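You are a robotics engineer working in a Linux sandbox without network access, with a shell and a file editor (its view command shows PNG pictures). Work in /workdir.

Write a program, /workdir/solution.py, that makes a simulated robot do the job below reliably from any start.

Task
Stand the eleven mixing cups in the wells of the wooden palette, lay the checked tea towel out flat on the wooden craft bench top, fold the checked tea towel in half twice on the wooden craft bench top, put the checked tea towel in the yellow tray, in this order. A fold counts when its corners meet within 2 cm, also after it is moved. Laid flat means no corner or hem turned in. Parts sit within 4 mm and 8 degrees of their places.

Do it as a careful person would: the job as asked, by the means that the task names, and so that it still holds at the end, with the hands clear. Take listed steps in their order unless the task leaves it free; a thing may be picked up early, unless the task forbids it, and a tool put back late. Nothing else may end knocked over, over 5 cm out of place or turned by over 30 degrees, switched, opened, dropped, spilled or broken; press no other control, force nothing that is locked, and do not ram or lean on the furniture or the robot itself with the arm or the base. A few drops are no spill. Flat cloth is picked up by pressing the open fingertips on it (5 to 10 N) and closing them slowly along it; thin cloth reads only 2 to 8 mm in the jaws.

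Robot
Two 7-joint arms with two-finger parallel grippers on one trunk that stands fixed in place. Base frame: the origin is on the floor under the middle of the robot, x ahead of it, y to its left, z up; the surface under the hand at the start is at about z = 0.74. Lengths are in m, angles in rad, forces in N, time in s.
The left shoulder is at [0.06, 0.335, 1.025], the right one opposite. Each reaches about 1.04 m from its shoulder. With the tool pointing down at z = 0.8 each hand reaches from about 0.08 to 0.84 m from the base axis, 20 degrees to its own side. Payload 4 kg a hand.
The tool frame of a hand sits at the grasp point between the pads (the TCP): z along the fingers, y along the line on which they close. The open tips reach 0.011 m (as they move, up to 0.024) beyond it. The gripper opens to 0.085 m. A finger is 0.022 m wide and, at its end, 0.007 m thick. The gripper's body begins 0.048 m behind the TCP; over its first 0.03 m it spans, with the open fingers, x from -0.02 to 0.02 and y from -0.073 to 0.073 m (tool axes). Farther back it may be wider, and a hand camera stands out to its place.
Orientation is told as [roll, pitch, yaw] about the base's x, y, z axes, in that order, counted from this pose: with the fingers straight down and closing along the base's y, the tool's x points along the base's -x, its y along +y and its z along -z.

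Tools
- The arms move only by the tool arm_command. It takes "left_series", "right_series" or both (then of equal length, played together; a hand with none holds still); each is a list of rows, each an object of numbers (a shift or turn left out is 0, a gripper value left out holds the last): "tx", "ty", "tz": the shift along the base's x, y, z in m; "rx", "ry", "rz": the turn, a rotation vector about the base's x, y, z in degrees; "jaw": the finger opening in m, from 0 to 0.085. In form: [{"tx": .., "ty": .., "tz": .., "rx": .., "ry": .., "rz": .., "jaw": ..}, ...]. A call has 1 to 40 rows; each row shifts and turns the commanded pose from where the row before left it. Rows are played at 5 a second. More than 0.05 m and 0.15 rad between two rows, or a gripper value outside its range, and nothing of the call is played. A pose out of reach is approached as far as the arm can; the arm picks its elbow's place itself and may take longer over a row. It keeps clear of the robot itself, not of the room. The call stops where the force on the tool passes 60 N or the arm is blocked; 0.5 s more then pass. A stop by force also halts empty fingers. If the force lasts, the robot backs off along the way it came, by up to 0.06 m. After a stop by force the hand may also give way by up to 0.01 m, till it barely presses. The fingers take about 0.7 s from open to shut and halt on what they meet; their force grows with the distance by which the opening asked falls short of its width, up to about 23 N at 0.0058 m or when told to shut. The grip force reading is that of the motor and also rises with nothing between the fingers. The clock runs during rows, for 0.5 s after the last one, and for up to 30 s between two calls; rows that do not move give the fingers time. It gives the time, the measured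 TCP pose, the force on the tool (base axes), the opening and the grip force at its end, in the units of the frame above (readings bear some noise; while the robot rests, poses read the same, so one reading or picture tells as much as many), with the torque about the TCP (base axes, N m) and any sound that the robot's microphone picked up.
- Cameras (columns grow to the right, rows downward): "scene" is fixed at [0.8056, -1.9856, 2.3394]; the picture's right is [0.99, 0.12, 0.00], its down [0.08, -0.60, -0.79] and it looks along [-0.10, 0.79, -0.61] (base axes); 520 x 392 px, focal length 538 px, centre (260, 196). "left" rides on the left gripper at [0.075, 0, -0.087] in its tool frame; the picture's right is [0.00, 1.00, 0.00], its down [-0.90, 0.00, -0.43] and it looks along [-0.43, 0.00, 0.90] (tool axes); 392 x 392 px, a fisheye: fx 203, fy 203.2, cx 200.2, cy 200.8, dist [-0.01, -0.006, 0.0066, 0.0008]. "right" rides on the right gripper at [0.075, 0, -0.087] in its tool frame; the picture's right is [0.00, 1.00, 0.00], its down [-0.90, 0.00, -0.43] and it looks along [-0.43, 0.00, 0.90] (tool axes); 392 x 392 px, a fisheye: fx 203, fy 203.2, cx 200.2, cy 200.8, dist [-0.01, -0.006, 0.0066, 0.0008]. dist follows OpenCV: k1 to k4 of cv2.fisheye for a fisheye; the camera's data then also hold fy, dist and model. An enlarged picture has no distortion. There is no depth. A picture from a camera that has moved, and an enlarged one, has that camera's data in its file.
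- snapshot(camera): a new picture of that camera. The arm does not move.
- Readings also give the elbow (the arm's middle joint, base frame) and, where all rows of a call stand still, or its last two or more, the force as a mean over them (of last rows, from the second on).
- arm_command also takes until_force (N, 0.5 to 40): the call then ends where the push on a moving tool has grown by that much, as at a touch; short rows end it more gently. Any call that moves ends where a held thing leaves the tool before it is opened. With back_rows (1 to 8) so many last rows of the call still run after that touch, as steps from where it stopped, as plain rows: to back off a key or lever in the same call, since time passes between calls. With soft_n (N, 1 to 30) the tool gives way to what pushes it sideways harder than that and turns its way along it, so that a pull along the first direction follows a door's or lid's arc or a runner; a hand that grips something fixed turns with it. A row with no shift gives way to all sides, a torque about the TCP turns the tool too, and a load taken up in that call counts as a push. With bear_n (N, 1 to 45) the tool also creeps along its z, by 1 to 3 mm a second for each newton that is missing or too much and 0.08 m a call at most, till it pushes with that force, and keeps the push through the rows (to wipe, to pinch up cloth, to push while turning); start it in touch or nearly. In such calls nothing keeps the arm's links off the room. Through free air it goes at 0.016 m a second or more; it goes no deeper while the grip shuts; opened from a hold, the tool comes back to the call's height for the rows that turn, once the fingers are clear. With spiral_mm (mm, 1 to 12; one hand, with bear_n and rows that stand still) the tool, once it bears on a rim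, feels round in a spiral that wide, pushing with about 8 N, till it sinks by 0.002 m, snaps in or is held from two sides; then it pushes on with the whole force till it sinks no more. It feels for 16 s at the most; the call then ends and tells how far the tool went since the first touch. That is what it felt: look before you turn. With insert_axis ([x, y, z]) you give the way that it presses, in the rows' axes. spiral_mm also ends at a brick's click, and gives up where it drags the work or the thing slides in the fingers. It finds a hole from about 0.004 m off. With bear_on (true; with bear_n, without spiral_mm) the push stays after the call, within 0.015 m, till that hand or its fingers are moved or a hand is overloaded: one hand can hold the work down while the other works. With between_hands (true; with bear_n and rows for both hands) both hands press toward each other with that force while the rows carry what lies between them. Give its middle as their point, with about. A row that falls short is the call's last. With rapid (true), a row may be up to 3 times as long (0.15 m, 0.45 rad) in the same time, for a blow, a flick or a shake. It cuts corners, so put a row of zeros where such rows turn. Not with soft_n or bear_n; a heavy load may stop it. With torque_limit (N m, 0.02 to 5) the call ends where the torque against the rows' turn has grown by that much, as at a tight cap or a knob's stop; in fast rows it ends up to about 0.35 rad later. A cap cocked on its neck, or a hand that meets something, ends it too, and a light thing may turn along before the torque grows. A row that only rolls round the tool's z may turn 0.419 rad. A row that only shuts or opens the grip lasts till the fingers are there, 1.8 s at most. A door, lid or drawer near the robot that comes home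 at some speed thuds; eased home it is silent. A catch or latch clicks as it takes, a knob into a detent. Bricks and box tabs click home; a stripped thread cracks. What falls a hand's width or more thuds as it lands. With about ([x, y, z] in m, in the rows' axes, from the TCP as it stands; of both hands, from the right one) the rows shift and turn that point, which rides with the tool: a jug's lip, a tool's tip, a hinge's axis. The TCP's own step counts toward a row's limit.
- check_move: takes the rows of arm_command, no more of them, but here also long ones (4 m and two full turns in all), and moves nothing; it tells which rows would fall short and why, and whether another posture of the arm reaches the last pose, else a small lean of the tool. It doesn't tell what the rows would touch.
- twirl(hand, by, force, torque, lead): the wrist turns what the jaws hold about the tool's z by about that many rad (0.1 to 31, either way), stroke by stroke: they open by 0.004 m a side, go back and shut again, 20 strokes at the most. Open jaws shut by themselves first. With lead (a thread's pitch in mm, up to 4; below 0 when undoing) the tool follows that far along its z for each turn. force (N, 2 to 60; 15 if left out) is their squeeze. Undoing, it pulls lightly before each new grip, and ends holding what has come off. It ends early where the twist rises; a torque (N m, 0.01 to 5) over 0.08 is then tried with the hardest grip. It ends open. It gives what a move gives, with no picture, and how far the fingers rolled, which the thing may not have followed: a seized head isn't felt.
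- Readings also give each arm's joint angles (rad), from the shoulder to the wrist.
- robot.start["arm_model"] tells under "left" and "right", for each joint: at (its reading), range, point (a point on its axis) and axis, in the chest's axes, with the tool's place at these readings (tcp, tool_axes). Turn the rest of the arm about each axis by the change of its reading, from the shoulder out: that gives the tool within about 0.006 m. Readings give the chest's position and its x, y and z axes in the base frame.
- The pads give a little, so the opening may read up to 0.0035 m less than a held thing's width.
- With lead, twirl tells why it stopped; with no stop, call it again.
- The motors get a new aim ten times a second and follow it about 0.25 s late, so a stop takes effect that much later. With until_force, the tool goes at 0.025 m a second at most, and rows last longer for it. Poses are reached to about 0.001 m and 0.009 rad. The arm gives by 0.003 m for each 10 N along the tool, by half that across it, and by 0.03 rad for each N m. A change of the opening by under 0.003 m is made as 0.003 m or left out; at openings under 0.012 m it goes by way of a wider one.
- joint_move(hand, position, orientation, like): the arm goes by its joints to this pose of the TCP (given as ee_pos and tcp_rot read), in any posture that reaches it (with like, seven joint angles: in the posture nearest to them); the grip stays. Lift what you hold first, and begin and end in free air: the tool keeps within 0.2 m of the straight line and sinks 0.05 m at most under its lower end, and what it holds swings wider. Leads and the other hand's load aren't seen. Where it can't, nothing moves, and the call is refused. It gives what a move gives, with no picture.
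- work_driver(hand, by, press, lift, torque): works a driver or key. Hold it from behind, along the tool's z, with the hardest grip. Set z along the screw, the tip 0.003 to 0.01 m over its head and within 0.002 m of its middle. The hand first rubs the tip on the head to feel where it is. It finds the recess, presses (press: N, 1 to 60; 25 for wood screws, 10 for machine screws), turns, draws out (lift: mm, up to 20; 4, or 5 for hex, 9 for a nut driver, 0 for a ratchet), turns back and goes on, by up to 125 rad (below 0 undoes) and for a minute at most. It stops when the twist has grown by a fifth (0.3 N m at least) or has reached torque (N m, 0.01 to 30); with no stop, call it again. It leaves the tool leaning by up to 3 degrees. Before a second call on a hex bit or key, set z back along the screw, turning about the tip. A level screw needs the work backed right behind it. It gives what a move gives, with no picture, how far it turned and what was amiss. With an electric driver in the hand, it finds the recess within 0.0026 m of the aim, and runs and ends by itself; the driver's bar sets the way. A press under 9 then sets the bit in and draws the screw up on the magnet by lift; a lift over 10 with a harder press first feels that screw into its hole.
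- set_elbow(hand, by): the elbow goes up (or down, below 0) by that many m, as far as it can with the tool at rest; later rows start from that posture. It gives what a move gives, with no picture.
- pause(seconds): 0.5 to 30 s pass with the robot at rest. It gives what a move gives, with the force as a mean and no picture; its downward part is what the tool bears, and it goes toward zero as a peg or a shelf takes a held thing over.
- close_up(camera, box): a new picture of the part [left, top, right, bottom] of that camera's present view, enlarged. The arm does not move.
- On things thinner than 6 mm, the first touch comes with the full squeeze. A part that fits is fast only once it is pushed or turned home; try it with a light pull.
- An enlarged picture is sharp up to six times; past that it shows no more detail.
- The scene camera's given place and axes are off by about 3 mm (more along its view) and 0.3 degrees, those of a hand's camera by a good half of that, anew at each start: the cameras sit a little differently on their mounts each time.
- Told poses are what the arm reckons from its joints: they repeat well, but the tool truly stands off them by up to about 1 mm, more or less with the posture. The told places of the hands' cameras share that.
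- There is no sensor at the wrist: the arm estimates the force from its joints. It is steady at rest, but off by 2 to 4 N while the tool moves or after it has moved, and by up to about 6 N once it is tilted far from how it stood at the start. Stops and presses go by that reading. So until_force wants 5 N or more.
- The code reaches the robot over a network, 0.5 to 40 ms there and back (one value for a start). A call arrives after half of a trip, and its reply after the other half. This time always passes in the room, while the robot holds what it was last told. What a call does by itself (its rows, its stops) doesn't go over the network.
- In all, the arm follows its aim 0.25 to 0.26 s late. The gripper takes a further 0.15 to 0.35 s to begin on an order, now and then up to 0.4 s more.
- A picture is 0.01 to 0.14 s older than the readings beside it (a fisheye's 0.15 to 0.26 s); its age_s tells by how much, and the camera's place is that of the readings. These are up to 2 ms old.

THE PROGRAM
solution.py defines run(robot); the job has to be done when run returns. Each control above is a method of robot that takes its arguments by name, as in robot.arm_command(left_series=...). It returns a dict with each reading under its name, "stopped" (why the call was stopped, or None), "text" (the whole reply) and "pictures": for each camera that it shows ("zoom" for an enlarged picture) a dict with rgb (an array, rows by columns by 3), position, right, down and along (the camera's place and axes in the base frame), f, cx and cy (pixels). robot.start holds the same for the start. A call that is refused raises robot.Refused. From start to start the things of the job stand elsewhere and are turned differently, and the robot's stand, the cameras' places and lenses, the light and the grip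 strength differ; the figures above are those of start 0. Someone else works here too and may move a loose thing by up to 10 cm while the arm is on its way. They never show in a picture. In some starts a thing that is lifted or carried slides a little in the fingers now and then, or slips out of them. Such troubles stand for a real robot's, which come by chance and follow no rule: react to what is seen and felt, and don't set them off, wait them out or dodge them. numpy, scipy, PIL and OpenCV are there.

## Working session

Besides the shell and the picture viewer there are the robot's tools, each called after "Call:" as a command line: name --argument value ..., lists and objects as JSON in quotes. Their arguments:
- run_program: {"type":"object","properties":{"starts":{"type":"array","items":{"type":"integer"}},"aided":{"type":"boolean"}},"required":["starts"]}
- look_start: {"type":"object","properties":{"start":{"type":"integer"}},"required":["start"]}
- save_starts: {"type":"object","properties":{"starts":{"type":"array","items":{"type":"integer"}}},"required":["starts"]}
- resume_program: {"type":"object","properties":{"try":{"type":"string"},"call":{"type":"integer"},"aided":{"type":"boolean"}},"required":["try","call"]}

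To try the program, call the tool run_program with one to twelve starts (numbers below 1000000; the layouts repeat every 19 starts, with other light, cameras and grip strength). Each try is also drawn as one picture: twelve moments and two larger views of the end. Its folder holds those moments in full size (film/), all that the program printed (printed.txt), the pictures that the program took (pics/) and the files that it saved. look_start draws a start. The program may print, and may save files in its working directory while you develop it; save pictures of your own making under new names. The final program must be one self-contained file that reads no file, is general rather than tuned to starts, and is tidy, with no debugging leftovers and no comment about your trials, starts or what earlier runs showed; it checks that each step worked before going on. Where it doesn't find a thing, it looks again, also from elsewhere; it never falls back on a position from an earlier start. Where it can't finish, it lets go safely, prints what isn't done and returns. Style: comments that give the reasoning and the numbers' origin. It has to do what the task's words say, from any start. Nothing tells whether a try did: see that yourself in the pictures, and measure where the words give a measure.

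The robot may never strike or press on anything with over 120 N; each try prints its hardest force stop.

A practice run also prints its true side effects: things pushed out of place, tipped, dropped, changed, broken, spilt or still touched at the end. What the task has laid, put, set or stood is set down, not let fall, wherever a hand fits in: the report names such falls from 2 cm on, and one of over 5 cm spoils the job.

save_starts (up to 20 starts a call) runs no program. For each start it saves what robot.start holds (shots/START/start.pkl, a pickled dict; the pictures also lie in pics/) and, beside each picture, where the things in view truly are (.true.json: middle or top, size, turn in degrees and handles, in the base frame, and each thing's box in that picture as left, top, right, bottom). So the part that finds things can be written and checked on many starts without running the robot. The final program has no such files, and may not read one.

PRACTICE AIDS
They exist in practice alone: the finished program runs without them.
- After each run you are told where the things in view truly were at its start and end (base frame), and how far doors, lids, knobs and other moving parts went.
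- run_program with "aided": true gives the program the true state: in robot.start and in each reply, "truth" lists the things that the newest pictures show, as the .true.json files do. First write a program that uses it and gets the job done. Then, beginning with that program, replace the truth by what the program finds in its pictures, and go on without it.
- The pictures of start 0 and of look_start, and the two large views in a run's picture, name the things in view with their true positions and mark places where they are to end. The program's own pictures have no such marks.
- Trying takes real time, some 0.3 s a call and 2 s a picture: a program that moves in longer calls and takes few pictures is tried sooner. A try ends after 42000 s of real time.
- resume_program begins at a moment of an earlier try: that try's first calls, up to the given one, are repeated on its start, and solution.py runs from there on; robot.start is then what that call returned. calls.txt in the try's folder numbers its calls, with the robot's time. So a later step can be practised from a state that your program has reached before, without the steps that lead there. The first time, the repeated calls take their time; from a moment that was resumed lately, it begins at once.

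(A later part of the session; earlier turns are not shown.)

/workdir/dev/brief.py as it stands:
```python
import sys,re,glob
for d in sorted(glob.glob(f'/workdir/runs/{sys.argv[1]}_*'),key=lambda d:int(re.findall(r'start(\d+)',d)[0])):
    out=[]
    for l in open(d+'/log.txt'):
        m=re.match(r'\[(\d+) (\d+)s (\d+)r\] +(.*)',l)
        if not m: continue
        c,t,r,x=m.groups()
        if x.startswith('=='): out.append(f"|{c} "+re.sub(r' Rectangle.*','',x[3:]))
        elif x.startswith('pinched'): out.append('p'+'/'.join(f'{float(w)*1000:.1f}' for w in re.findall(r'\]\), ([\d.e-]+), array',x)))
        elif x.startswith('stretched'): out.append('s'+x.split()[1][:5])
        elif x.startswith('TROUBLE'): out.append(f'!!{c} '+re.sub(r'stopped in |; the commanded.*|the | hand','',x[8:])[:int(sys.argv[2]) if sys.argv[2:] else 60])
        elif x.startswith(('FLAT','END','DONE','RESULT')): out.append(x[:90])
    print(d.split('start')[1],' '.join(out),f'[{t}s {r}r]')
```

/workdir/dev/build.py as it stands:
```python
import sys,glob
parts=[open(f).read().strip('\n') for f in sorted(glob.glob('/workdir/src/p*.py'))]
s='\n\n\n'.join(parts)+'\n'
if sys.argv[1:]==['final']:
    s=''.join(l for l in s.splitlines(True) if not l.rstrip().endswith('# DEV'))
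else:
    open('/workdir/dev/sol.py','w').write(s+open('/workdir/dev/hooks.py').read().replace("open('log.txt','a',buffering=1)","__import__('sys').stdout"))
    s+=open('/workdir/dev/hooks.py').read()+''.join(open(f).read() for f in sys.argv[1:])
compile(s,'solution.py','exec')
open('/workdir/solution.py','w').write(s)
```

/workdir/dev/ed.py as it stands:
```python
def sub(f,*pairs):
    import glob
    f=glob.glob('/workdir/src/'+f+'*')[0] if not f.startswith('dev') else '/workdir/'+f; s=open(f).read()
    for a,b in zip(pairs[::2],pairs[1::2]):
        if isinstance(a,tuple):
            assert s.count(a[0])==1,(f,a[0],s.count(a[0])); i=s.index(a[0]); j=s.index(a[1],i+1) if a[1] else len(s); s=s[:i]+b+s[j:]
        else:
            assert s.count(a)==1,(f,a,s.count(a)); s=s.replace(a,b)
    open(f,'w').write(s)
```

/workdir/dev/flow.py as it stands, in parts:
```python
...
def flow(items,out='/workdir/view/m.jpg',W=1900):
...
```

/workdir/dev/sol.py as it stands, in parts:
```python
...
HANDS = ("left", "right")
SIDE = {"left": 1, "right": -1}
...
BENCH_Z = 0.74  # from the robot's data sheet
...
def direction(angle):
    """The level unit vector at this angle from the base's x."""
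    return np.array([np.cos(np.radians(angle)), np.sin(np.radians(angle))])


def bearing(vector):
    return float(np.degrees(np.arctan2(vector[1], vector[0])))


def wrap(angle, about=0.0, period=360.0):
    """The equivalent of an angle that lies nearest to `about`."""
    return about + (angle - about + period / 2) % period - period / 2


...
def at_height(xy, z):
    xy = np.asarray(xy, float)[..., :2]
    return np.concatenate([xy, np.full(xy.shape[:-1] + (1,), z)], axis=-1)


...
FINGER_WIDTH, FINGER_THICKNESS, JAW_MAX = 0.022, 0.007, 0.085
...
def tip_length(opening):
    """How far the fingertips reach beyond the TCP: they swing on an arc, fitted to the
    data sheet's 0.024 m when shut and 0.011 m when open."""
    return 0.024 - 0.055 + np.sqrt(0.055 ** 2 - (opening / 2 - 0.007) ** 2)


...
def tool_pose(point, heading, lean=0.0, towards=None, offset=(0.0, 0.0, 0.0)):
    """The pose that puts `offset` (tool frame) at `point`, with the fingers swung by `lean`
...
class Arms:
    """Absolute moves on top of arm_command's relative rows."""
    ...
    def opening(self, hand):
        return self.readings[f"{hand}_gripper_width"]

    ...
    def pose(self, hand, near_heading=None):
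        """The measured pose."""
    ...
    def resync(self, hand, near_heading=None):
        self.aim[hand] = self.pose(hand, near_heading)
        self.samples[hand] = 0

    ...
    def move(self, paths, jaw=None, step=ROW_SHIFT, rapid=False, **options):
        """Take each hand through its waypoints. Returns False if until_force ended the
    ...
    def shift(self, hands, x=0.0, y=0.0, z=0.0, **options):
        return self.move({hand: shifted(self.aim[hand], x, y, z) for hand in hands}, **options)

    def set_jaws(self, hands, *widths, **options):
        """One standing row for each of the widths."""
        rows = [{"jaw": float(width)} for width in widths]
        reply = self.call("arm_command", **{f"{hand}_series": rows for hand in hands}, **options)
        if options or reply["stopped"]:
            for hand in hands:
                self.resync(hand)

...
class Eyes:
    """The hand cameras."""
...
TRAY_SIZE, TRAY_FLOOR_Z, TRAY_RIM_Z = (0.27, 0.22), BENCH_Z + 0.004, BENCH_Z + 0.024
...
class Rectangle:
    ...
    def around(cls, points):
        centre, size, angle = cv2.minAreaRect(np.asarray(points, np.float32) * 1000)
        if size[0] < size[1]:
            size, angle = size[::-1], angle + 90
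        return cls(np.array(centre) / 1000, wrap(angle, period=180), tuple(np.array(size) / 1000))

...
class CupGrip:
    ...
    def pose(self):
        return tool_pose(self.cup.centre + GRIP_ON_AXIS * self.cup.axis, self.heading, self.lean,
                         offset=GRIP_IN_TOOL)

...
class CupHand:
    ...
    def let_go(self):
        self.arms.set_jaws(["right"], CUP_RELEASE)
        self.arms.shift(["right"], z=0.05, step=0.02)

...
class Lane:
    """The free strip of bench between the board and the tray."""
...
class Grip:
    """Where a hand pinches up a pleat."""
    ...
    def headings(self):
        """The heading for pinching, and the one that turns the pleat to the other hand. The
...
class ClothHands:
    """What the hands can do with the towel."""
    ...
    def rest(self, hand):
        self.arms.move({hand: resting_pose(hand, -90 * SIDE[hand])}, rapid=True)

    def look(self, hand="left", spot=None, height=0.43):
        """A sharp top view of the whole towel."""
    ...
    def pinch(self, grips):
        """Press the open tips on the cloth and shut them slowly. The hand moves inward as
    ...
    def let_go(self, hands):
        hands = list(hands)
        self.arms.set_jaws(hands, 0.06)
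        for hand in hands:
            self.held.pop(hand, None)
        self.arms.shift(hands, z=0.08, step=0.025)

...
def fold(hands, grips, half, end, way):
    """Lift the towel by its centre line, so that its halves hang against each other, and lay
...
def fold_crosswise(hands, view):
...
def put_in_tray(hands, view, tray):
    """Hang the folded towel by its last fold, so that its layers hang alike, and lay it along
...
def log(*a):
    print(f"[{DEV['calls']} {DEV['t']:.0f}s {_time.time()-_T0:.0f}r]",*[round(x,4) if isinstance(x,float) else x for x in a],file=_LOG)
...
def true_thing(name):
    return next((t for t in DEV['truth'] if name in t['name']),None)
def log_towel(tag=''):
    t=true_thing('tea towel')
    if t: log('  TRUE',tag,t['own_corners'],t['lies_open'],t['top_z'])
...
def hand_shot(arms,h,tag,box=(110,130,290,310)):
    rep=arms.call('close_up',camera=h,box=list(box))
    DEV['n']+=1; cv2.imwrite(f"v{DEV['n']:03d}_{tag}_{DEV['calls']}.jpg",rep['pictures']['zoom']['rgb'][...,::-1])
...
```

```bash
cd /workdir; python3 dev/brief.py 012 | sed -E 's/\(0.04, 0.0([0-9]+)\)/f\1/g; s/\(0.055, 0.0\)/tip/g; s/smooth ([0-9.]+) \[[^]]*\]/sm\1/g; s/by hem/H/g'; for s in 21 39 81 185 225; do echo == $s; sed -n '/FLAT/,$p' runs/012_start$s/log.txt | grep -v -E "look|lifted|yellow" | sed -E 's/^\[[^]]*\] +//; s/array//g' | awk '/VARIANT/{printf "%s=%s ",$2,$3; next}{print}' | cut -c1-200; done
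```

```text
21 |29 unravel p7.6 p11.3 s0.442 |60 H 0.306 -1 [f37, f37] p5.5/2.1 |77 sm7.5 |91 H 0.256 1 [f49, f49] p3.2/2.3 |106 sm6.0 |119 H 0.257 -1 [f37, f37] p3.9/3.7 |134 sm6.0 |146 H 0.356 -1 [f49, f49] !!147 right out of reach, approached as far as arm can: row 4 (row |154 sm6.0 |166 sm6.0 FLAT |177 fold 1 p6.4/2.3 RESULT 1 [ 6. 18.] |193 fold 2 p6.9/6.9 END Trouble("left hand out of reach, approached as far as the arm can: row 6 (row 6: the a [301s 2380r]
39 |29 unravel p3.2 p8.9 s0.344 |60 H 0.324 -1 [tip, f37] p4.0/5.3 s0.348 |76 H 0.234 1 [f49, f49] p2.4/1.9 |91 sm6.0 FLAT |102 fold 1 p2.4/2.4 RESULT 1 [7. 9.] |120 fold 2 p1.9 RESULT 2 [ 58. 107. 268.] |149 carry p0.0 END Slipped('the left hand holds no cloth') [240s 2018r]
61 |29 unravel p11.5 p9.5 s0.462 |61 unravel p2.8 p8.7 s0.457 |94 H 0.222 -1 [f49, tip] p2.5/3.1 s0.231 |110 H 0.302 1 [f49, f49] p5.9/6.7 |125 sm8.0 |137 H 0.353 -1 [f49, f49] p5.3/5.3 END OutOfTime() [231s 1981r]
81 |29 unravel p2.9 p2.4 s0.414 |60 H 0.321 -1 [tip, f49] p2.9/2.4 s0.350 |76 sm8.0 |88 H 0.354 1 [f49, f49] p2.4/2.4 |103 sm8.0 FLAT |114 fold 1 p2.0/2.0 RESULT 1 [ 6. 11.] |130 fold 2 END Trouble('left hand out of reach, approached as far as the arm can: row 6 (row 6: the a [209s 1721r]
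101 |31 unravel p2.3 p2.8 s0.449 |64 H 0.21 -1 [f37, f37] p5.3/2.3 |79 sm5.0 |91 H 0.359 1 [f37, f37] p2.1/2.3 |106 sm8.0 |118 H 0.356 -1 [f37, f37] p2.3/6.4 |133 sm8.0 |145 H 0.362 -1 [f37, f37] p2.3/2.1 END OutOfTime() [234s 1888r]
123 |29 unravel p4.3 p2.3 s0.418 |60 H 0.293 -1 [f37, f37] p2.9/4.3 |75 sm7.5 |87 H 0.352 -1 [f37, f37] p3.6/3.2 |102 sm8.0 |114 H 0.36 1 [f49, f49] p2.9/2.9 |129 sm8.0 |141 H 0.353 -1 [f49, f49] p3.2/2.9 END OutOfTime() [232s 1989r]
144 |29 unravel p2.4 p2.9 s0.428 |61 unravel p2.0 p2.0 s0.435 |92 H 0.316 -1 [tip, f37] p8.4/4.8 s0.314 |110 sm7.5 |124 H 0.252 -1 [f37, f37] p2.4/2.4 END OutOfTime() [226s 1966r]
165 |29 unravel p2.0 p5.4 s0.436 |60 H 0.252 -1 [f49, f49] p2.4/2.4 |75 sm6.0 |89 H 0.334 1 [f49, f49] p4.1/5.1 |104 sm8.0 |117 unravel p2.4 p2.4 s0.457 END OutOfTime() [226s 2001r]
185 |29 unravel p9.9 p2.3 s0.405 |60 H 0.304 -1 [f49, f49] p4.0/2.6 |75 sm8.0 FLAT |86 fold 1 p3.3/3.3 RESULT 1 [6. 9.] |102 fold 2 p2.3 RESULT 2 [12. 34. 48.] |129 carry p2.0 RESULT 3 [ 36.  78. 131.] [219s 1823r]
205 |31 unravel p6.8 p2.4 s0.417 |62 H 0.284 -1 [tip, f37] p7.7/2.4 s0.331 |80 sm5.0 |92 H 0.271 -1 [f37, f37] p5.3/6.8 |109 sm5.5 |123 H 0.28 -1 [f49, f49] p7.7/2.4 |140 sm7.0 END OutOfTime() [227s 1867r]
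225 |29 unravel p7.2 p2.4 s0.442 |60 H 0.331 -1 [tip, f37] p7.7/3.5 s0.350 |76 sm8.0 FLAT |87 fold 1 p6.1/5.6 END Slipped('stopped in row 2 (left hand): the held thing left the tool; the commanded pos [150s 1229r]
245 |29 unravel p7.6 p6.1 s0.400 |60 unravel p5.0 p6.8 s0.359 |91 H 0.231 -1 [f37, f37] p2.9/4.3 |106 sm6.0 END OutOfTime() [200s 1829r]
== 21
FLAT
== fold 1
w1=0.04 inset1=0.017 pinched [('left', ([0.5434, 0.0332]), 0.0064, ([-2.5,  1.8,  8.6]), 0.7655), ('right', ([ 0.55  , -0.2278]), 0.0023, ([-0.3,  1.2,  8.8]), 0.7654)]
drag=0.05 TRUE hanging [[0.35, -0.256, 0.761], [0.338, -0.241, 0.767], [0.343, 0.044, 0.759], [0.346, 0.038, 0.758]] 0.08 0.957
tips [([0.3533, 0.0293, 0.94  ]), ([ 0.361 , -0.2326,  0.9412])] [0.0023, 0.0023]
TRUE before release [[0.428, -0.252, 0.741], [0.427, -0.237, 0.752], [0.417, 0.049, 0.741], [0.421, 0.044, 0.741]] 0.48 0.768
sweep=0 TRUE  [[0.429, -0.252, 0.741], [0.427, -0.238, 0.752], [0.417, 0.048, 0.741], [0.421, 0.044, 0.741]] 0.5 0.756
RESULT 1 [ 6. 18.]
== fold 2 Rectangle(centre=([ 0.5159, -0.1001]), angle=-88.85423707962036, size=(0.30479901123046876, 0.19997999572753905))
w2=0.04 hands2=2 drag=0.05 pinched [('left', ([ 0.4359, -0.1017]), 0.0069, ([-1.1,  1.1, 10.7]), 0.7684), ('right', ([ 0.5958, -0.0985]), 0.0069, ([ 1.4, -0.5,  8.9]), 0.7661)]
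drag=0.05 !! arm_command  left hand out of reach, approached as far as the arm can: row 6 (row 6: the arm would meet the robot's body; short by 0.006 m and 0.0 rad)
END Trouble("left hand out of reach, approached as far as the arm can: row 6 (row 6: the arm would meet the robot's body; short by 0.006 m and 0.0 rad)")
== 39
FLAT
== fold 1
w1=0.04 inset1=0.017 pinched [('left', ([0.5713, 0.0776]), 0.0024, ([-3.8,  0.9,  9.4]), 0.7662), ('right', ([ 0.575 , -0.1804]), 0.0024, ([-2.9, -0.5,  8.6]), 0.7646)]
drag=0.02 TRUE hanging [[0.398, -0.204, 0.763], [0.398, -0.201, 0.769], [0.386, 0.087, 0.763], [0.398, 0.085, 0.763]] 0.08 0.961
tips [([0.4044, 0.0753, 0.9461]), ([ 0.409 , -0.1832,  0.945 ])] [0.0024, 0.0024]
TRUE before release [[0.455, -0.209, 0.742], [0.451, -0.203, 0.742], [0.438, 0.087, 0.742], [0.445, 0.087, 0.741]] 0.49 0.769
sweep=1 TRUE  [[0.455, -0.209, 0.742], [0.45, -0.202, 0.742], [0.438, 0.087, 0.742], [0.445, 0.087, 0.741]] 0.51 0.757
RESULT 1 [7. 9.]
== fold 2 Rectangle(centre=([ 0.5425, -0.0533]), angle=-88.89832746982574, size=(0.30813528442382815, 0.20378921508789063))
w2=0.04 hands2=1 off2=0 drag=0.02 pinched [('right', ([ 0.5425, -0.0533]), 0.0019, ([-1.9, -0.9,  8.5]), 0.7642)]
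drag=0.02 TRUE hanging [[0.448, -0.224, 0.746], [0.496, -0.181, 0.765], [0.501, -0.167, 0.759], [0.515, 0.031, 0.743]] 0.22 0.92
tips [([ 0.5462, -0.2075,  0.9043])] [0.0019]
TRUE before release [[0.45, -0.214, 0.747], [0.454, -0.153, 0.741], [0.52, -0.134, 0.745], [0.522, 0.043, 0.746]] 0.27 0.78
sweep=1 TRUE  [[0.45, -0.183, 0.748], [0.453, -0.125, 0.741], [0.519, -0.101, 0.743], [0.522, 0.075, 0.741]] 0.28 0.783
RESULT 2 [ 58. 107. 268.]
== carry Rectangle(centre=([ 0.5309, -0.0745]), angle=62.056968688964844, size=(0.26493966674804686, 0.18375775146484374))
size3=(0.04, pinched [('left', ([0.586 , 0.0293]), 0.0, ([0.2, 5.3, 9. ]), 0.7646)]
END Slipped('the left hand holds no cloth')
== 81
FLAT
== fold 1
w1=0.04 inset1=0.05 pinched [('left', ([0.5318, 0.0881]), 0.002, ([-0.9, -0.4,  8.9]), 0.7657), ('right', ([ 0.5339, -0.2073]), 0.002, ([1.9, 0.3, 9. ]), 0.7654)]
drag=0.02 TRUE hanging [[0.413, -0.26, 0.764], [0.415, 0.134, 0.765], [0.426, 0.132, 0.767], [0.419, -0.254, 0.765]] 0.08 0.912
tips [([0.4149, 0.0872, 0.8989]), ([ 0.4163, -0.2078,  0.8976])] [0.002, 0.002]
TRUE before release [[0.451, -0.258, 0.741], [0.453, 0.136, 0.741], [0.459, 0.134, 0.741], [0.462, -0.257, 0.741]] 0.49 0.765
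sweep=0 TRUE  [[0.451, -0.258, 0.741], [0.453, 0.136, 0.741], [0.459, 0.134, 0.741], [0.462, -0.257, 0.741]] 0.52 0.756
RESULT 1 [ 6. 11.]
== fold 2 Rectangle(centre=([ 0.5244, -0.0625]), angle=-90.0, size=(0.409, 0.151))
w2=0.048 hands2=2 drag=0.02 !! arm_command  left hand out of reach, approached as far as the arm can: row 6 (row 6: the arm would meet the other arm; short by 0.035 m and 0.209 rad)
END Trouble('left hand out of reach, approached as far as the arm can: row 6 (row 6: the arm would meet the other arm; short by 0.035 m and 0.209 rad)')
== 185
FLAT
== fold 1
w1=0.04 inset1=0.017 pinched [('left', ([0.5357, 0.1256]), 0.0033, ([-0.1, -2.2,  8.2]), 0.7656), ('right', ([ 0.531 , -0.2324]), 0.0033, ([0.7, 0.5, 8.3]), 0.7655)]
drag=0.05 TRUE hanging [[0.385, -0.249, 0.762], [0.368, 0.145, 0.761], [0.371, 0.143, 0.761], [0.388, -0.249, 0.766]] 0.12 0.908
tips [([0.3912, 0.1266, 0.8939]), ([ 0.3875, -0.2309,  0.8947])] [0.0026, 0.0026]
TRUE before release [[0.449, -0.251, 0.742], [0.452, 0.146, 0.745], [0.457, 0.144, 0.743], [0.458, -0.253, 0.741]] 0.48 0.765
sweep=0 TRUE  [[0.449, -0.251, 0.742], [0.452, 0.146, 0.745], [0.457, 0.144, 0.743], [0.458, -0.253, 0.741]] 0.49 0.754
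RESULT 1 [6. 9.]
== fold 2 Rectangle(centre=([ 0.5196, -0.054 ]), angle=89.83628845214844, size=(0.4000212097167969, 0.15174223327636718))
w2=0.048 hands2=1 off2=0.02 drag=0.05 pinched [('right', ([ 0.4996, -0.054 ]), 0.0023, ([0.5, 0.4, 8.7]), 0.7658)]
drag=0.05 TRUE hanging [[0.458, -0.287, 0.777], [0.472, -0.248, 0.777], [0.492, -0.242, 0.759], [0.51, -0.258, 0.753]] 0.08 0.972
tips [([ 0.5192, -0.2541,  0.95  ])] [0.002]
TRUE before release [[0.48, -0.184, 0.743], [0.468, -0.162, 0.741], [0.491, -0.187, 0.741], [0.5, -0.149, 0.749]] 0.24 0.783
sweep=0 TRUE  [[0.48, -0.191, 0.743], [0.468, -0.162, 0.741], [0.491, -0.187, 0.741], [0.501, -0.148, 0.749]] 0.26 0.775
RESULT 2 [12. 34. 48.]
== carry Rectangle(centre=([ 0.5409, -0.0906]), angle=-86.30860328674316, size=(0.21522998046875, 0.15248944091796876))
size3=(0.04, pinched [('left', ([0.535 , 0.0018]), 0.002, ([0.4, 0.4, 8.3]), 0.768)]
TRUE hanging [[0.255, 0.253, 0.795], [0.292, 0.241, 0.794], [0.282, 0.215, 0.756], [0.281, 0.172, 0.765]] 0.11 1.005
tip [0.2931 0.2249 0.9928] 0.0017
TRUE laid [[0.299, 0.207, 0.762], [0.329, 0.203, 0.745], [0.367, 0.135, 0.745], [0.248, 0.183, 0.75]] 0.22 0.803
TRUE  [[0.295, 0.205, 0.757], [0.329, 0.203, 0.745], [0.367, 0.135, 0.745], [0.246, 0.186, 0.747]] 0.22 0.802
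RESULT 3 [ 36.  78. 131.]
== 225
FLAT
== fold 1
w1=0.04 inset1=0.017 pinched [('left', ([0.5324, 0.1268]), 0.0061, ([-0.8,  0.8, 10.6]), 0.7655), ('right', ([ 0.5321, -0.2313]), 0.0056, ([-2.7, -1.3,  9.2]), 0.7657)]
!! arm_command stopped in row 2 (left hand): the held thing left the tool; the commanded pose is now the measured one
END Slipped('stopped in row 2 (left hand): the held thing left the tool; the commanded pose is now the measured one')
```

```bash
cd /workdir && python3 dev/flow.py 0.66 $(ls runs/012_start39/v*.jpg | tail -6) / $(ls runs/012_start185/v*.jpg | tail -8) / $(ls runs/012_start81/v*.jpg | tail -3) $(ls runs/012_start21/v*.jpg | tail -3)
```

```text
(1044, 1754, 3)
```

View /workdir/view/m.jpg

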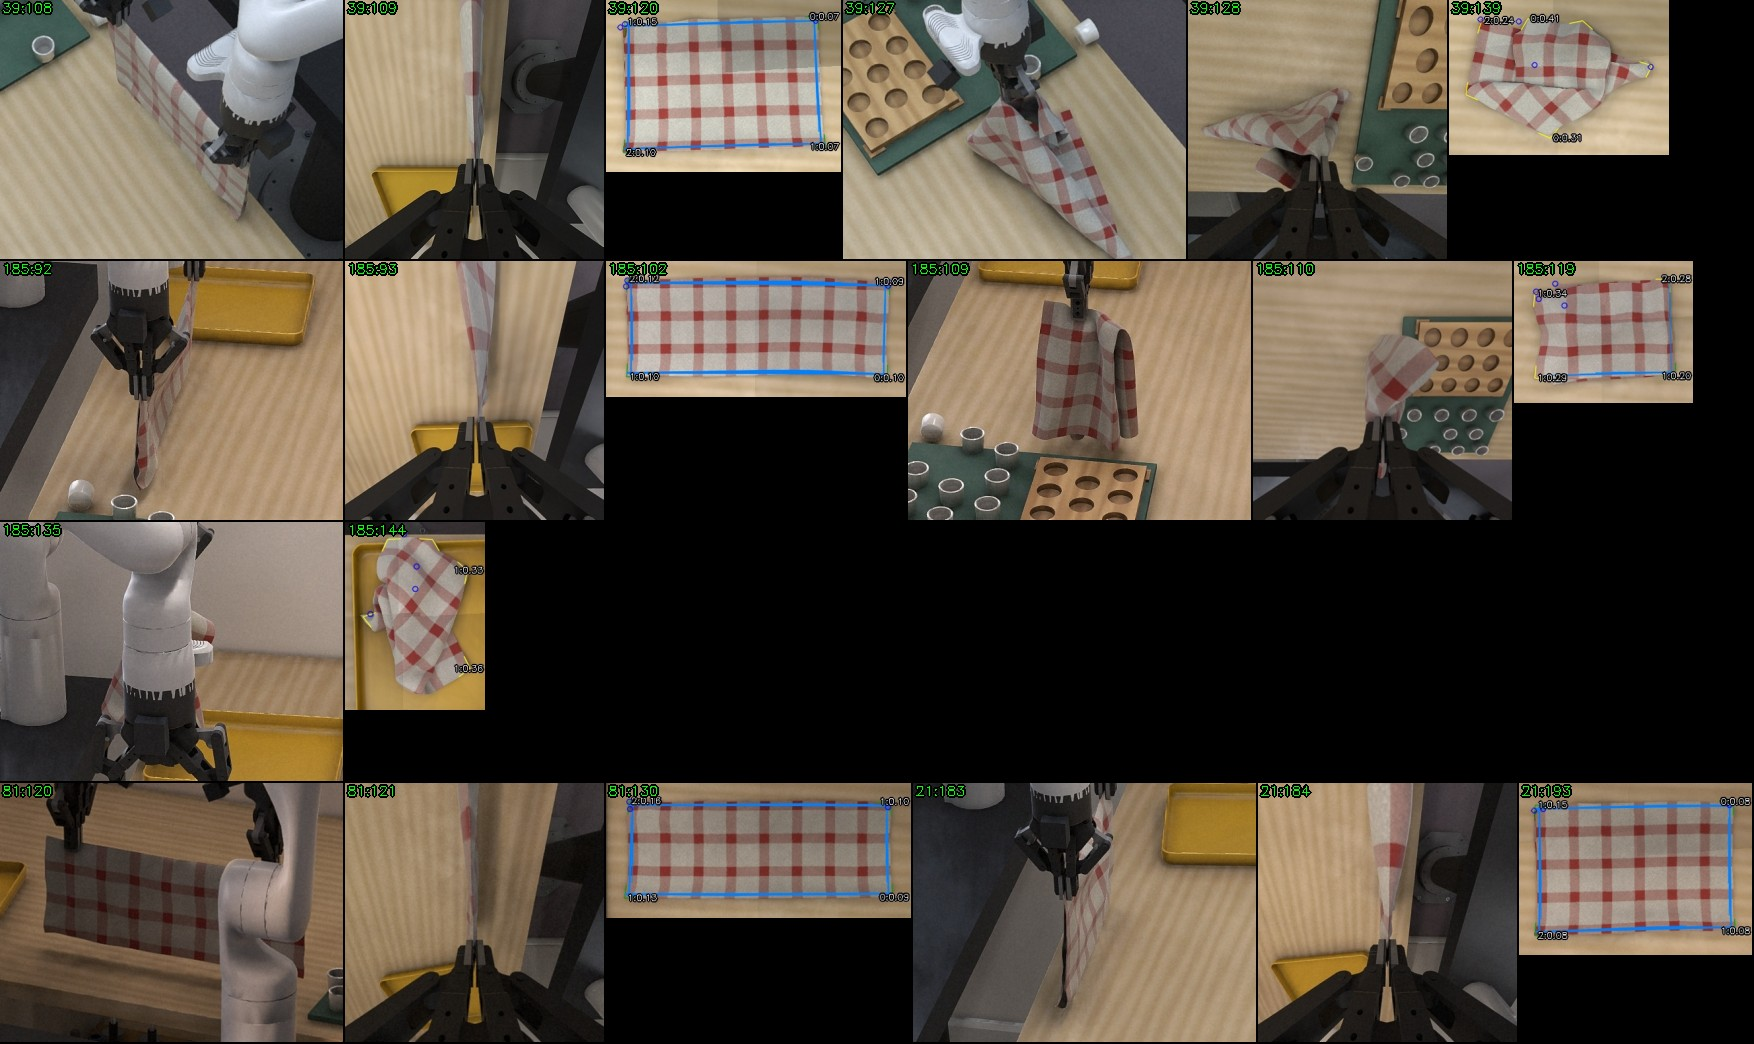

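```bash
cd /workdir
cat > dev/y4.py <<'E'

def dev_choice(k): return DEV[k]
def trial(hands,tag,grips,force=9,undo=True):
    global PINCH_FORCE
    PINCH_FORCE=force; a=hands.arms; H=[g.hand for g in grips]; log('==',tag)
    try:
        a.move({g.hand:g.pose(0.09) for g in grips})
        hands.pinch(grips)
    except Trouble as e: log('TROUBLE',e)
    try: a.shift(H,z=0.02)
    except Trouble as e: log('TROUBLE',e)
    log('RESULT',[a.opening(h) for h in H])
    for h in H: hand_shot(a,h,h,(100,100,300,300))
    log_towel()
    try:
        a.shift(H,z=-0.036)
        if undo: a.set_jaws(H,0,0,0.05,bear_n=4)
    except Trouble as e: log('TROUBLE',e)
    hands.let_go(H)
def run(robot):
    global _T0
    _T0=_time.time()
    arms=Arms(robot); eyes=Eyes(arms)
    for h in HANDS: arms.resync(h,-90*SIDE[h])
    hands=ClothHands(eyes,Lane(0.30,-0.295,0.215))
    G=lambda h,x,y,w=0.04,lean=0,hd=180: Grip(h,np.array([x,y]),np.array([1.,0]),np.zeros(2),w,heading=-hd*SIDE[h],lean=lean)
    trial(hands,'edge flat / edge lean',[G('left',0.463,0.06),G('right',0.473,-0.18,lean=-20)])
    trial(hands,'mid lean / mid wide',[G('left',0.53,0.01,lean=-25),G('right',0.52,-0.2,w=0.07)])
    trial(hands,'mid 20N / edge 20N',[G('left',0.52,0.09),G('right',0.48,-0.12)],20)
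E
python3 dev/build.py dev/y4.py && python3 dev/mock.py 81 2>&1 | tail -12
```

```text
[10 9s 1r]   TRUE  [[0.504, -0.291, 0.741], [0.626, -0.188, 0.741], [0.543, -0.089, 0.741], [0.42, -0.192, 0.741]] 1 0.74
[14 13s 1r] == mid lean / mid wide
[18 20s 1r] pinched [('left', array([0.53, 0.01]), 0.003, array([0, 0, 0]), 0.7691877586178085), ('right', array([ 0.52, -0.2 ]), 0.003, array([0, 0, 0]), 0.7605392015141
[19 21s 1r]   lifted [0.003, 0.003]
[20 22s 1r] RESULT [0.003, 0.003]
[22 22s 1r]   TRUE  [[0.492, -0.197, 0.741], [0.683, -0.036, 0.741], [0.555, 0.117, 0.741], [0.363, -0.044, 0.741]] 1 0.74
[26 26s 1r] == mid 20N / edge 20N
[30 33s 1r] pinched [('left', array([0.52, 0.09]), 0.003, array([0, 0, 0]), 0.7666415568635496), ('right', array([ 0.48, -0.12]), 0.003, array([0, 0, 0]), 0.7666415568635
[31 34s 1r]   lifted [0.003, 0.003]
[32 34s 1r] RESULT [0.003, 0.003]
[34 34s 1r]   TRUE  [[0.328, -0.186, 0.741], [0.719, -0.186, 0.741], [0.719, 0.106, 0.741], [0.328, 0.106, 0.741]] 1 0.74
mock time 38.2
```

Call:
resume_program --try "012_start81" --call 130 --aided true

```text
start 81: the program ran to its end; ended at 272 s after 36 calls; force stops 1, the hardest at 79 N; side effects: towel tray was pushed out of place; picture: runs/013_start81/film.png
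truly, at the start (base frame, m): mixing cup middle [0.368, -0.331, 0.764], turned -90.0 degrees; mixing cup middle [0.368, -0.397, 0.764], turned -90.0 degrees; mixing cup middle [0.336, -0.478, 0.764], turned -91.0 degrees; mixing cup middle [0.368, -0.529, 0.764], turned -90.0 degrees; mixing cup middle [0.422, -0.309, 0.764], turned -26.0 degrees; mixing cup middle [0.428, -0.379, 0.764], turned -16.0 degrees; mixing cup middle [0.416, -0.549, 0.764], turned 102.0 degrees; mixing cup middle [0.48, -0.331, 0.764], turned -90.0 degrees; mixing cup middle [0.48, -0.397, 0.764], turned -90.0 degrees; mixing cup middle [0.417, -0.488, 0.764], turned 96.0 degrees; mixing cup middle [0.48, -0.529, 0.764], turned -90.0 degrees; checked tea towel middle [0.54, -0.084, 0.758], its own corners [[0.523, -0.113, 0.741], [0.479, 0.004, 0.741], [0.54, 0.028, 0.741], [0.642, -0.193, 0.741]], 28% lying open; wooden craft bench top top [0.695, -0.105, 0.74], turned -90.0 degrees; towel tray top [0.502, 0.22, 0.744], turned -77.0 degrees; yellow tray middle [0.502, 0.22, 0.752], turned -77.0 degrees; cup board middle [0.51, -0.43, 0.748], turned -90.0 degrees
truly, at the end (base frame, m): mixing cup middle [0.368, -0.331, 0.764], turned -90.0 degrees; mixing cup middle [0.368, -0.397, 0.764], turned -90.0 degrees; mixing cup middle [0.336, -0.478, 0.764], turned -91.0 degrees; mixing cup middle [0.368, -0.529, 0.764], turned -90.0 degrees; mixing cup middle [0.422, -0.309, 0.764], turned -26.0 degrees; mixing cup middle [0.428, -0.379, 0.764], turned -16.0 degrees; mixing cup middle [0.48, -0.331, 0.764], turned -90.0 degrees; mixing cup middle [0.48, -0.397, 0.764], turned -90.0 degrees; mixing cup middle [0.417, -0.488, 0.764], turned 96.0 degrees; mixing cup middle [0.48, -0.529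, 0.764], turned -90.0 degrees; checked tea towel middle [0.516, -0.078, 0.743], its own corners [[0.436, -0.251, 0.745], [0.451, 0.108, 0.741], [0.462, 0.115, 0.741], [0.452, -0.276, 0.741]], 49% lying open; wooden craft bench top top [0.695, -0.105, 0.74], turned -90.0 degrees; towel tray top [0.5, 0.355, 0.744], turned -77.0 degrees; yellow tray middle [0.5, 0.355, 0.752], turned -77.0 degrees; cup board middle [0.51, -0.43, 0.748], turned -90.0 degrees; wooden palette middle [0.6, -0.43, 0.758], turned -90.0 degrees
```

```bash
cd /workdir; sed -E 's/array//g' runs/013_start81/log.txt | cut -c1-230; python3 dev/flow.py 0.75 runs/013_start81/v*.jpg
```

```text
[2 0s 2r] == edge flat / edge lean
[6 222s 165r] pinched [('left', ([0.463, 0.06 ]), 0.0, ([ 0.1, -0.9,  8.8]), 0.7664), ('right', ([ 0.473, -0.18 ]), 0.0077, ([-1.6,  1.5,  9.2]), 0.7686)]
[6 222s 165r] TROUBLE the left hand holds no cloth
[7 223s 179r]   !! arm_command stopped in row 1 (left hand): the held thing left the tool; the commanded pose is now the measured one
[7 223s 179r] TROUBLE stopped in row 1 (left hand): the held thing left the tool; the commanded pose is now the measured one
[7 223s 179r] RESULT [0.0, 0.004]
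[9 223s 183r]   TRUE  [[0.442, -0.225, 0.779], [0.446, 0.114, 0.741], [0.454, 0.115, 0.741], [0.443, -0.227, 0.741]] 0.47 0.779
[13 230s 253r] == mid lean / mid wide
[17 245s 400r] pinched [('left', ([0.53, 0.01]), 0.0055, ([ 2.2, -5. , 11.2]), 0.7681), ('right', ([ 0.52, -0.2 ]), 0.0064, ([0.3, 7.6, 9.1]), 0.7664)]
[18 246s 410r]   lifted [0.0059, 0.0059]
[19 247s 417r] RESULT [0.0059, 0.0059]
[21 247s 419r]   TRUE  [[0.468, -0.243, 0.756], [0.445, 0.07, 0.741], [0.457, 0.1, 0.741], [0.45, -0.24, 0.741]] 0.42 0.795
[25 252s 451r] == mid 20N / edge 20N
[29 265s 550r] pinched [('left', ([0.52, 0.09]), 0.0068, ([ 0.3, -3. , 19.3]), 0.7664), ('right', ([ 0.48, -0.12]), 0.0068, ([-1.3, -4.9, 20.1]), 0.7664)]
[30 267s 566r]   lifted [0.0033, 0.002]
[31 268s 575r] RESULT [0.0033, 0.002]
[33 268s 578r]   TRUE  [[0.428, -0.236, 0.742], [0.464, 0.111, 0.749], [0.471, 0.123, 0.762], [0.447, -0.265, 0.741]] 0.45 0.788
[34 269s 593r]   !! arm_command stopped in row 1 (left hand): the force on the tool passed its limit at 79 N (the readings are from after the 
[34 269s 593r] TROUBLE stopped in row 1 (left hand): the force on the tool passed its limit at 79 N (the readings are from after the stop); the commanded pose is now the measured one
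(296, 1776, 3)
```

View /workdir/view/m.jpg

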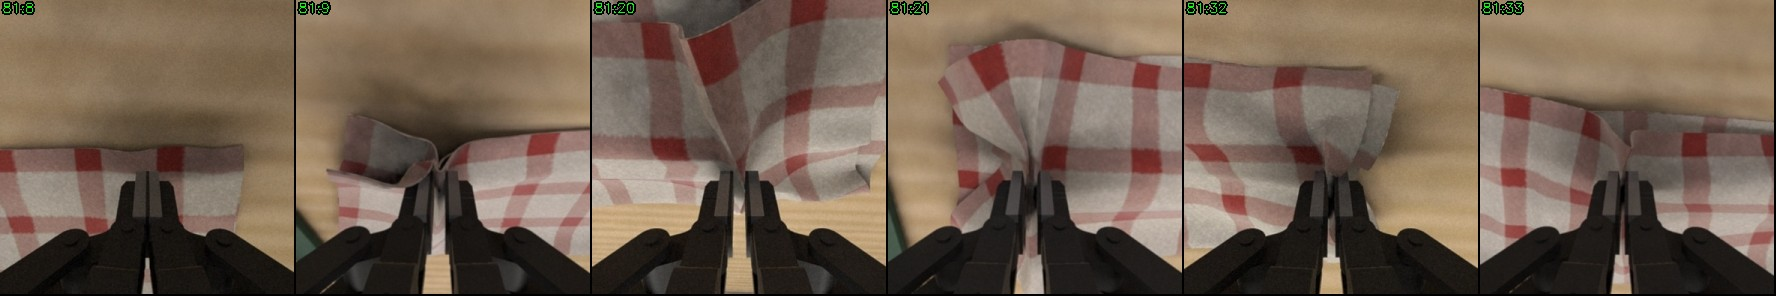

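```bash
cd /workdir
cat > /tmp/e.py <<'E'
import sys; sys.path.insert(0,'/workdir/dev')
from ed import sub
sub('p7',"    lean: int = 0\n","    lean: int = 0\n    step: float = 0.0  # how much higher the inner finger stands than the outer one\n",
"        for lean in sorted(range(-30, 35, 5), key=lambda","""        if self.step:
            return tool_pose(at_height(self.point, BENCH_Z + height + self.step / 2), self.headings()[0],
                             np.degrees(self.step / (self.opening + FINGER_THICKNESS)), bearing(self.inward),
                             (0, 0, tip_length(self.opening)))
        for lean in sorted(range(-30, 35, 5), key=lambda""",
"        steps = 8\n","        steps = round(max(grip.opening for grip in grips) / 0.005)\n")
sub('p8',("def fold_crosswise","def put_in_tray"),'''def fold_crosswise(hands, view):
    strip = Rectangle.around(view.edge)
    log('== fold 2', strip); w = dev_choice('w2')  # DEV
    way = direction(wrap(strip.angle, 90, 180))
    across, half = direction(bearing(way) - 90), strip.size[0] / 2
    hands.rest("left")
    grips = [Grip("right", strip.centre - dev_choice('off2') * across, across, np.zeros(2), w, heading=bearing(across), lean=dev_choice('lean2'))]
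    fold(hands, grips, half, strip.centre + dev_choice('drag') * way, way)


''',
"    grip.heading = bearing(along) - 90\n","    grip.heading, grip.step = bearing(along) - 90, dev_choice('step3')\n",
"(back, half, 0), (end - 0.02","(back, half + 0.01 - grips[0].opening / 2, 0), (end - 0.02")
E
python3 /tmp/e.py
cat > dev/y4.py <<'E'

def dev_choice(k): return CFG[k]
def dev_gap(tag):
    C=np.array(true_thing('tea towel')['own_corners']); D=np.linalg.norm(C[:,None]-C,axis=-1)*1000
    log('RESULT',tag,np.sort(D[np.triu_indices(4,1)]).round()[[0,1] if tag==1 else [0,2,5]])
def run(robot):
    global _T0
    _T0=_time.time(); log(CFG)
    arms=Arms(robot); eyes=Eyes(arms)
    for h in HANDS: arms.resync(h,-90*SIDE[h])
    hands=ClothHands(eyes,Lane(0.30,-0.295,0.215)); tray=Rectangle(np.array([0.5,0.355]),13.,TRAY_SIZE)
    try:
        v=hands.look()
        fold_crosswise(hands,v); v=hands.look(); dev_gap(2)
        C=np.array(true_thing('tea towel')['own_corners'])
        if np.ptp(C,axis=0).max()<0.03:
            put_in_tray(hands,v,tray); v=hands.look('left',tray.centre,0.33); dev_gap(3)
    except (Trouble,OutOfTime) as e: log('END',repr(e))
E
cat > dev/cfg.sh <<'E'
#!/bin/bash
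# dev/cfg.sh dev/y4.py "k=v,..." : build with these settings
cd /workdir; echo "
CFG=dict(drag=0.02,sweep=0,w2=0.07,off2=0,lean2=0,size3=(0.055,0.048),step3=0.008); CFG.update($2)" > /tmp/cfg.py; python3 dev/build.py $1 /tmp/cfg.py
E
cat > dev/last.sh <<'E'
#!/bin/bash
cd /workdir; d=$(ls -d runs/* | tail -1); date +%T; grep -v -E "look|lifted|yellow" $d/log.txt | sed -E 's/array//g; s/0\./\./g; s/, / /g' | cut -c1-200; python3 dev/flow.py ${1:-0.66} $(ls $d/v*.jpg | tail -n +2)
E
chmod +x dev/*.sh; dev/cfg.sh dev/y4.py "" && python3 dev/mock.py 81 2>&1 | tail -4
```

```text
[25 20s 4r] look [([0.492, -0.197], 2, 0.07), ([0.365, -0.045], 1, 0.13), ([0.681, -0.038], 1, 0.16), ([0.554, 0.113], 0, 0.2)] hems [4.0, 5.0, 5.0, 4.0, 5.0, 4.0, 4.0, 5
[25 20s 4r]   TRUE  [[0.492, -0.197, 0.741], [0.683, -0.036, 0.741], [0.555, 0.117, 0.741], [0.363, -0.044, 0.741]] 1 0.74
[25 20s 4r] RESULT 2 [199. 250. 320.]
mock time 20.5
```

Call:
resume_program --try "012_start81" --call 130 --aided true

```text
start 81: the program ran to its end; ended at 243 s after 26 calls; force stops 0; side effects: towel tray was pushed out of place; picture: runs/014_start81/film.png
truly, at the start (base frame, m): mixing cup middle [0.368, -0.331, 0.764], turned -90.0 degrees; mixing cup middle [0.368, -0.397, 0.764], turned -90.0 degrees; mixing cup middle [0.336, -0.478, 0.764], turned -91.0 degrees; mixing cup middle [0.368, -0.529, 0.764], turned -90.0 degrees; mixing cup middle [0.422, -0.309, 0.764], turned -26.0 degrees; mixing cup middle [0.428, -0.379, 0.764], turned -16.0 degrees; mixing cup middle [0.416, -0.549, 0.764], turned 102.0 degrees; mixing cup middle [0.48, -0.331, 0.764], turned -90.0 degrees; mixing cup middle [0.48, -0.397, 0.764], turned -90.0 degrees; mixing cup middle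 [0.417, -0.488, 0.764], turned 96.0 degrees; mixing cup middle [0.48, -0.529, 0.764], turned -90.0 degrees; checked tea towel middle [0.54, -0.084, 0.758], its own corners [[0.523, -0.113, 0.741], [0.479, 0.004, 0.741], [0.54, 0.028, 0.741], [0.642, -0.193, 0.741]], 28% lying open; wooden craft bench top top [0.695, -0.105, 0.74], turned -90.0 degrees; towel tray top [0.502, 0.22, 0.744], turned -77.0 degrees; yellow tray middle [0.502, 0.22, 0.752], turned -77.0 degrees; cup board middle [0.51, -0.43, 0.748], turned -90.0 degrees
truly, at the end (base frame, m): mixing cup middle [0.368, -0.331, 0.764], turned -90.0 degrees; mixing cup middle [0.368, -0.397, 0.764], turned -90.0 degrees; mixing cup middle [0.336, -0.478, 0.764], turned -91.0 degrees; mixing cup middle [0.368, -0.529, 0.764], turned -90.0 degrees; mixing cup middle [0.422, -0.309, 0.764], turned -26.0 degrees; mixing cup middle [0.428, -0.379, 0.764], turned -16.0 degrees; mixing cup middle [0.416, -0.549, 0.764], turned 102.0 degrees; mixing cup middle [0.48, -0.331, 0.764], turned -90.0 degrees; mixing cup middle [0.48, -0.397, 0.764], turned -90.0 degrees; mixing cup middle [0.417, -0.488, 0.764], turned 96.0 degrees; mixing cup middle [0.48, -0.529, 0.764], turned -90.0 degrees; checked tea towel middle [0.526, -0.114, 0.746], its own corners [[0.451, -0.208, 0.742], [0.457, -0.192, 0.741], [0.469, -0.215, 0.741], [0.474, -0.222, 0.741]], 26% lying open; wooden craft bench top top [0.695, -0.105, 0.74], turned -90.0 degrees; towel tray top [0.5, 0.355, 0.744], turned -77.0 degrees; cup board middle [0.51, -0.43, 0.748], turned -90.0 degrees; wooden palette middle [0.6, -0.43, 0.758], turned -90.0 degrees
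```

```bash
cd /workdir && dev/last.sh
```

```text
12:38:30
[0 0s 0r] {'drag': .02 'sweep': 0 'w2': .07 'off2': 0 'lean2': 0 'size3': (.055 .048) 'step3': .008}
[8 206s 9r]   TRUE  [[.451 -.258 .741] [.453 .136 .741] [.459 .134 .741] [.462 -.257 .741]] .52 .756
[8 206s 9r] == fold 2 Rectangle(centre=([ .5245 -.0625]) angle=-9.0 size=(.409 .151))
[12 226s 183r] pinched [('right' ([ .5245 -.0625]) .0053 ([-1.5 -2.7  9.2]) .766)]
[14 232s 258r]   TRUE hanging [[.462 -.309 .791] [.461 -.264 .787] [.463 -.278 .774] [.479 -.303 .777]] .08 .986
[14 232s 258r]   tips [([ .5234 -.2669  .9557])] [.0029]
[18 236s 305r]   TRUE before release [[.452 -.209 .741] [.457 -.193 .741] [.469 -.215 .741] [.474 -.223 .741]] .24 .783
[26 242s 331r]   TRUE  [[.451 -.208 .742] [.457 -.192 .741] [.469 -.215 .741] [.474 -.222 .741]] .26 .768
[26 242s 331r] RESULT 2 [ 9. 19. 34.]
(261, 781, 3)
```

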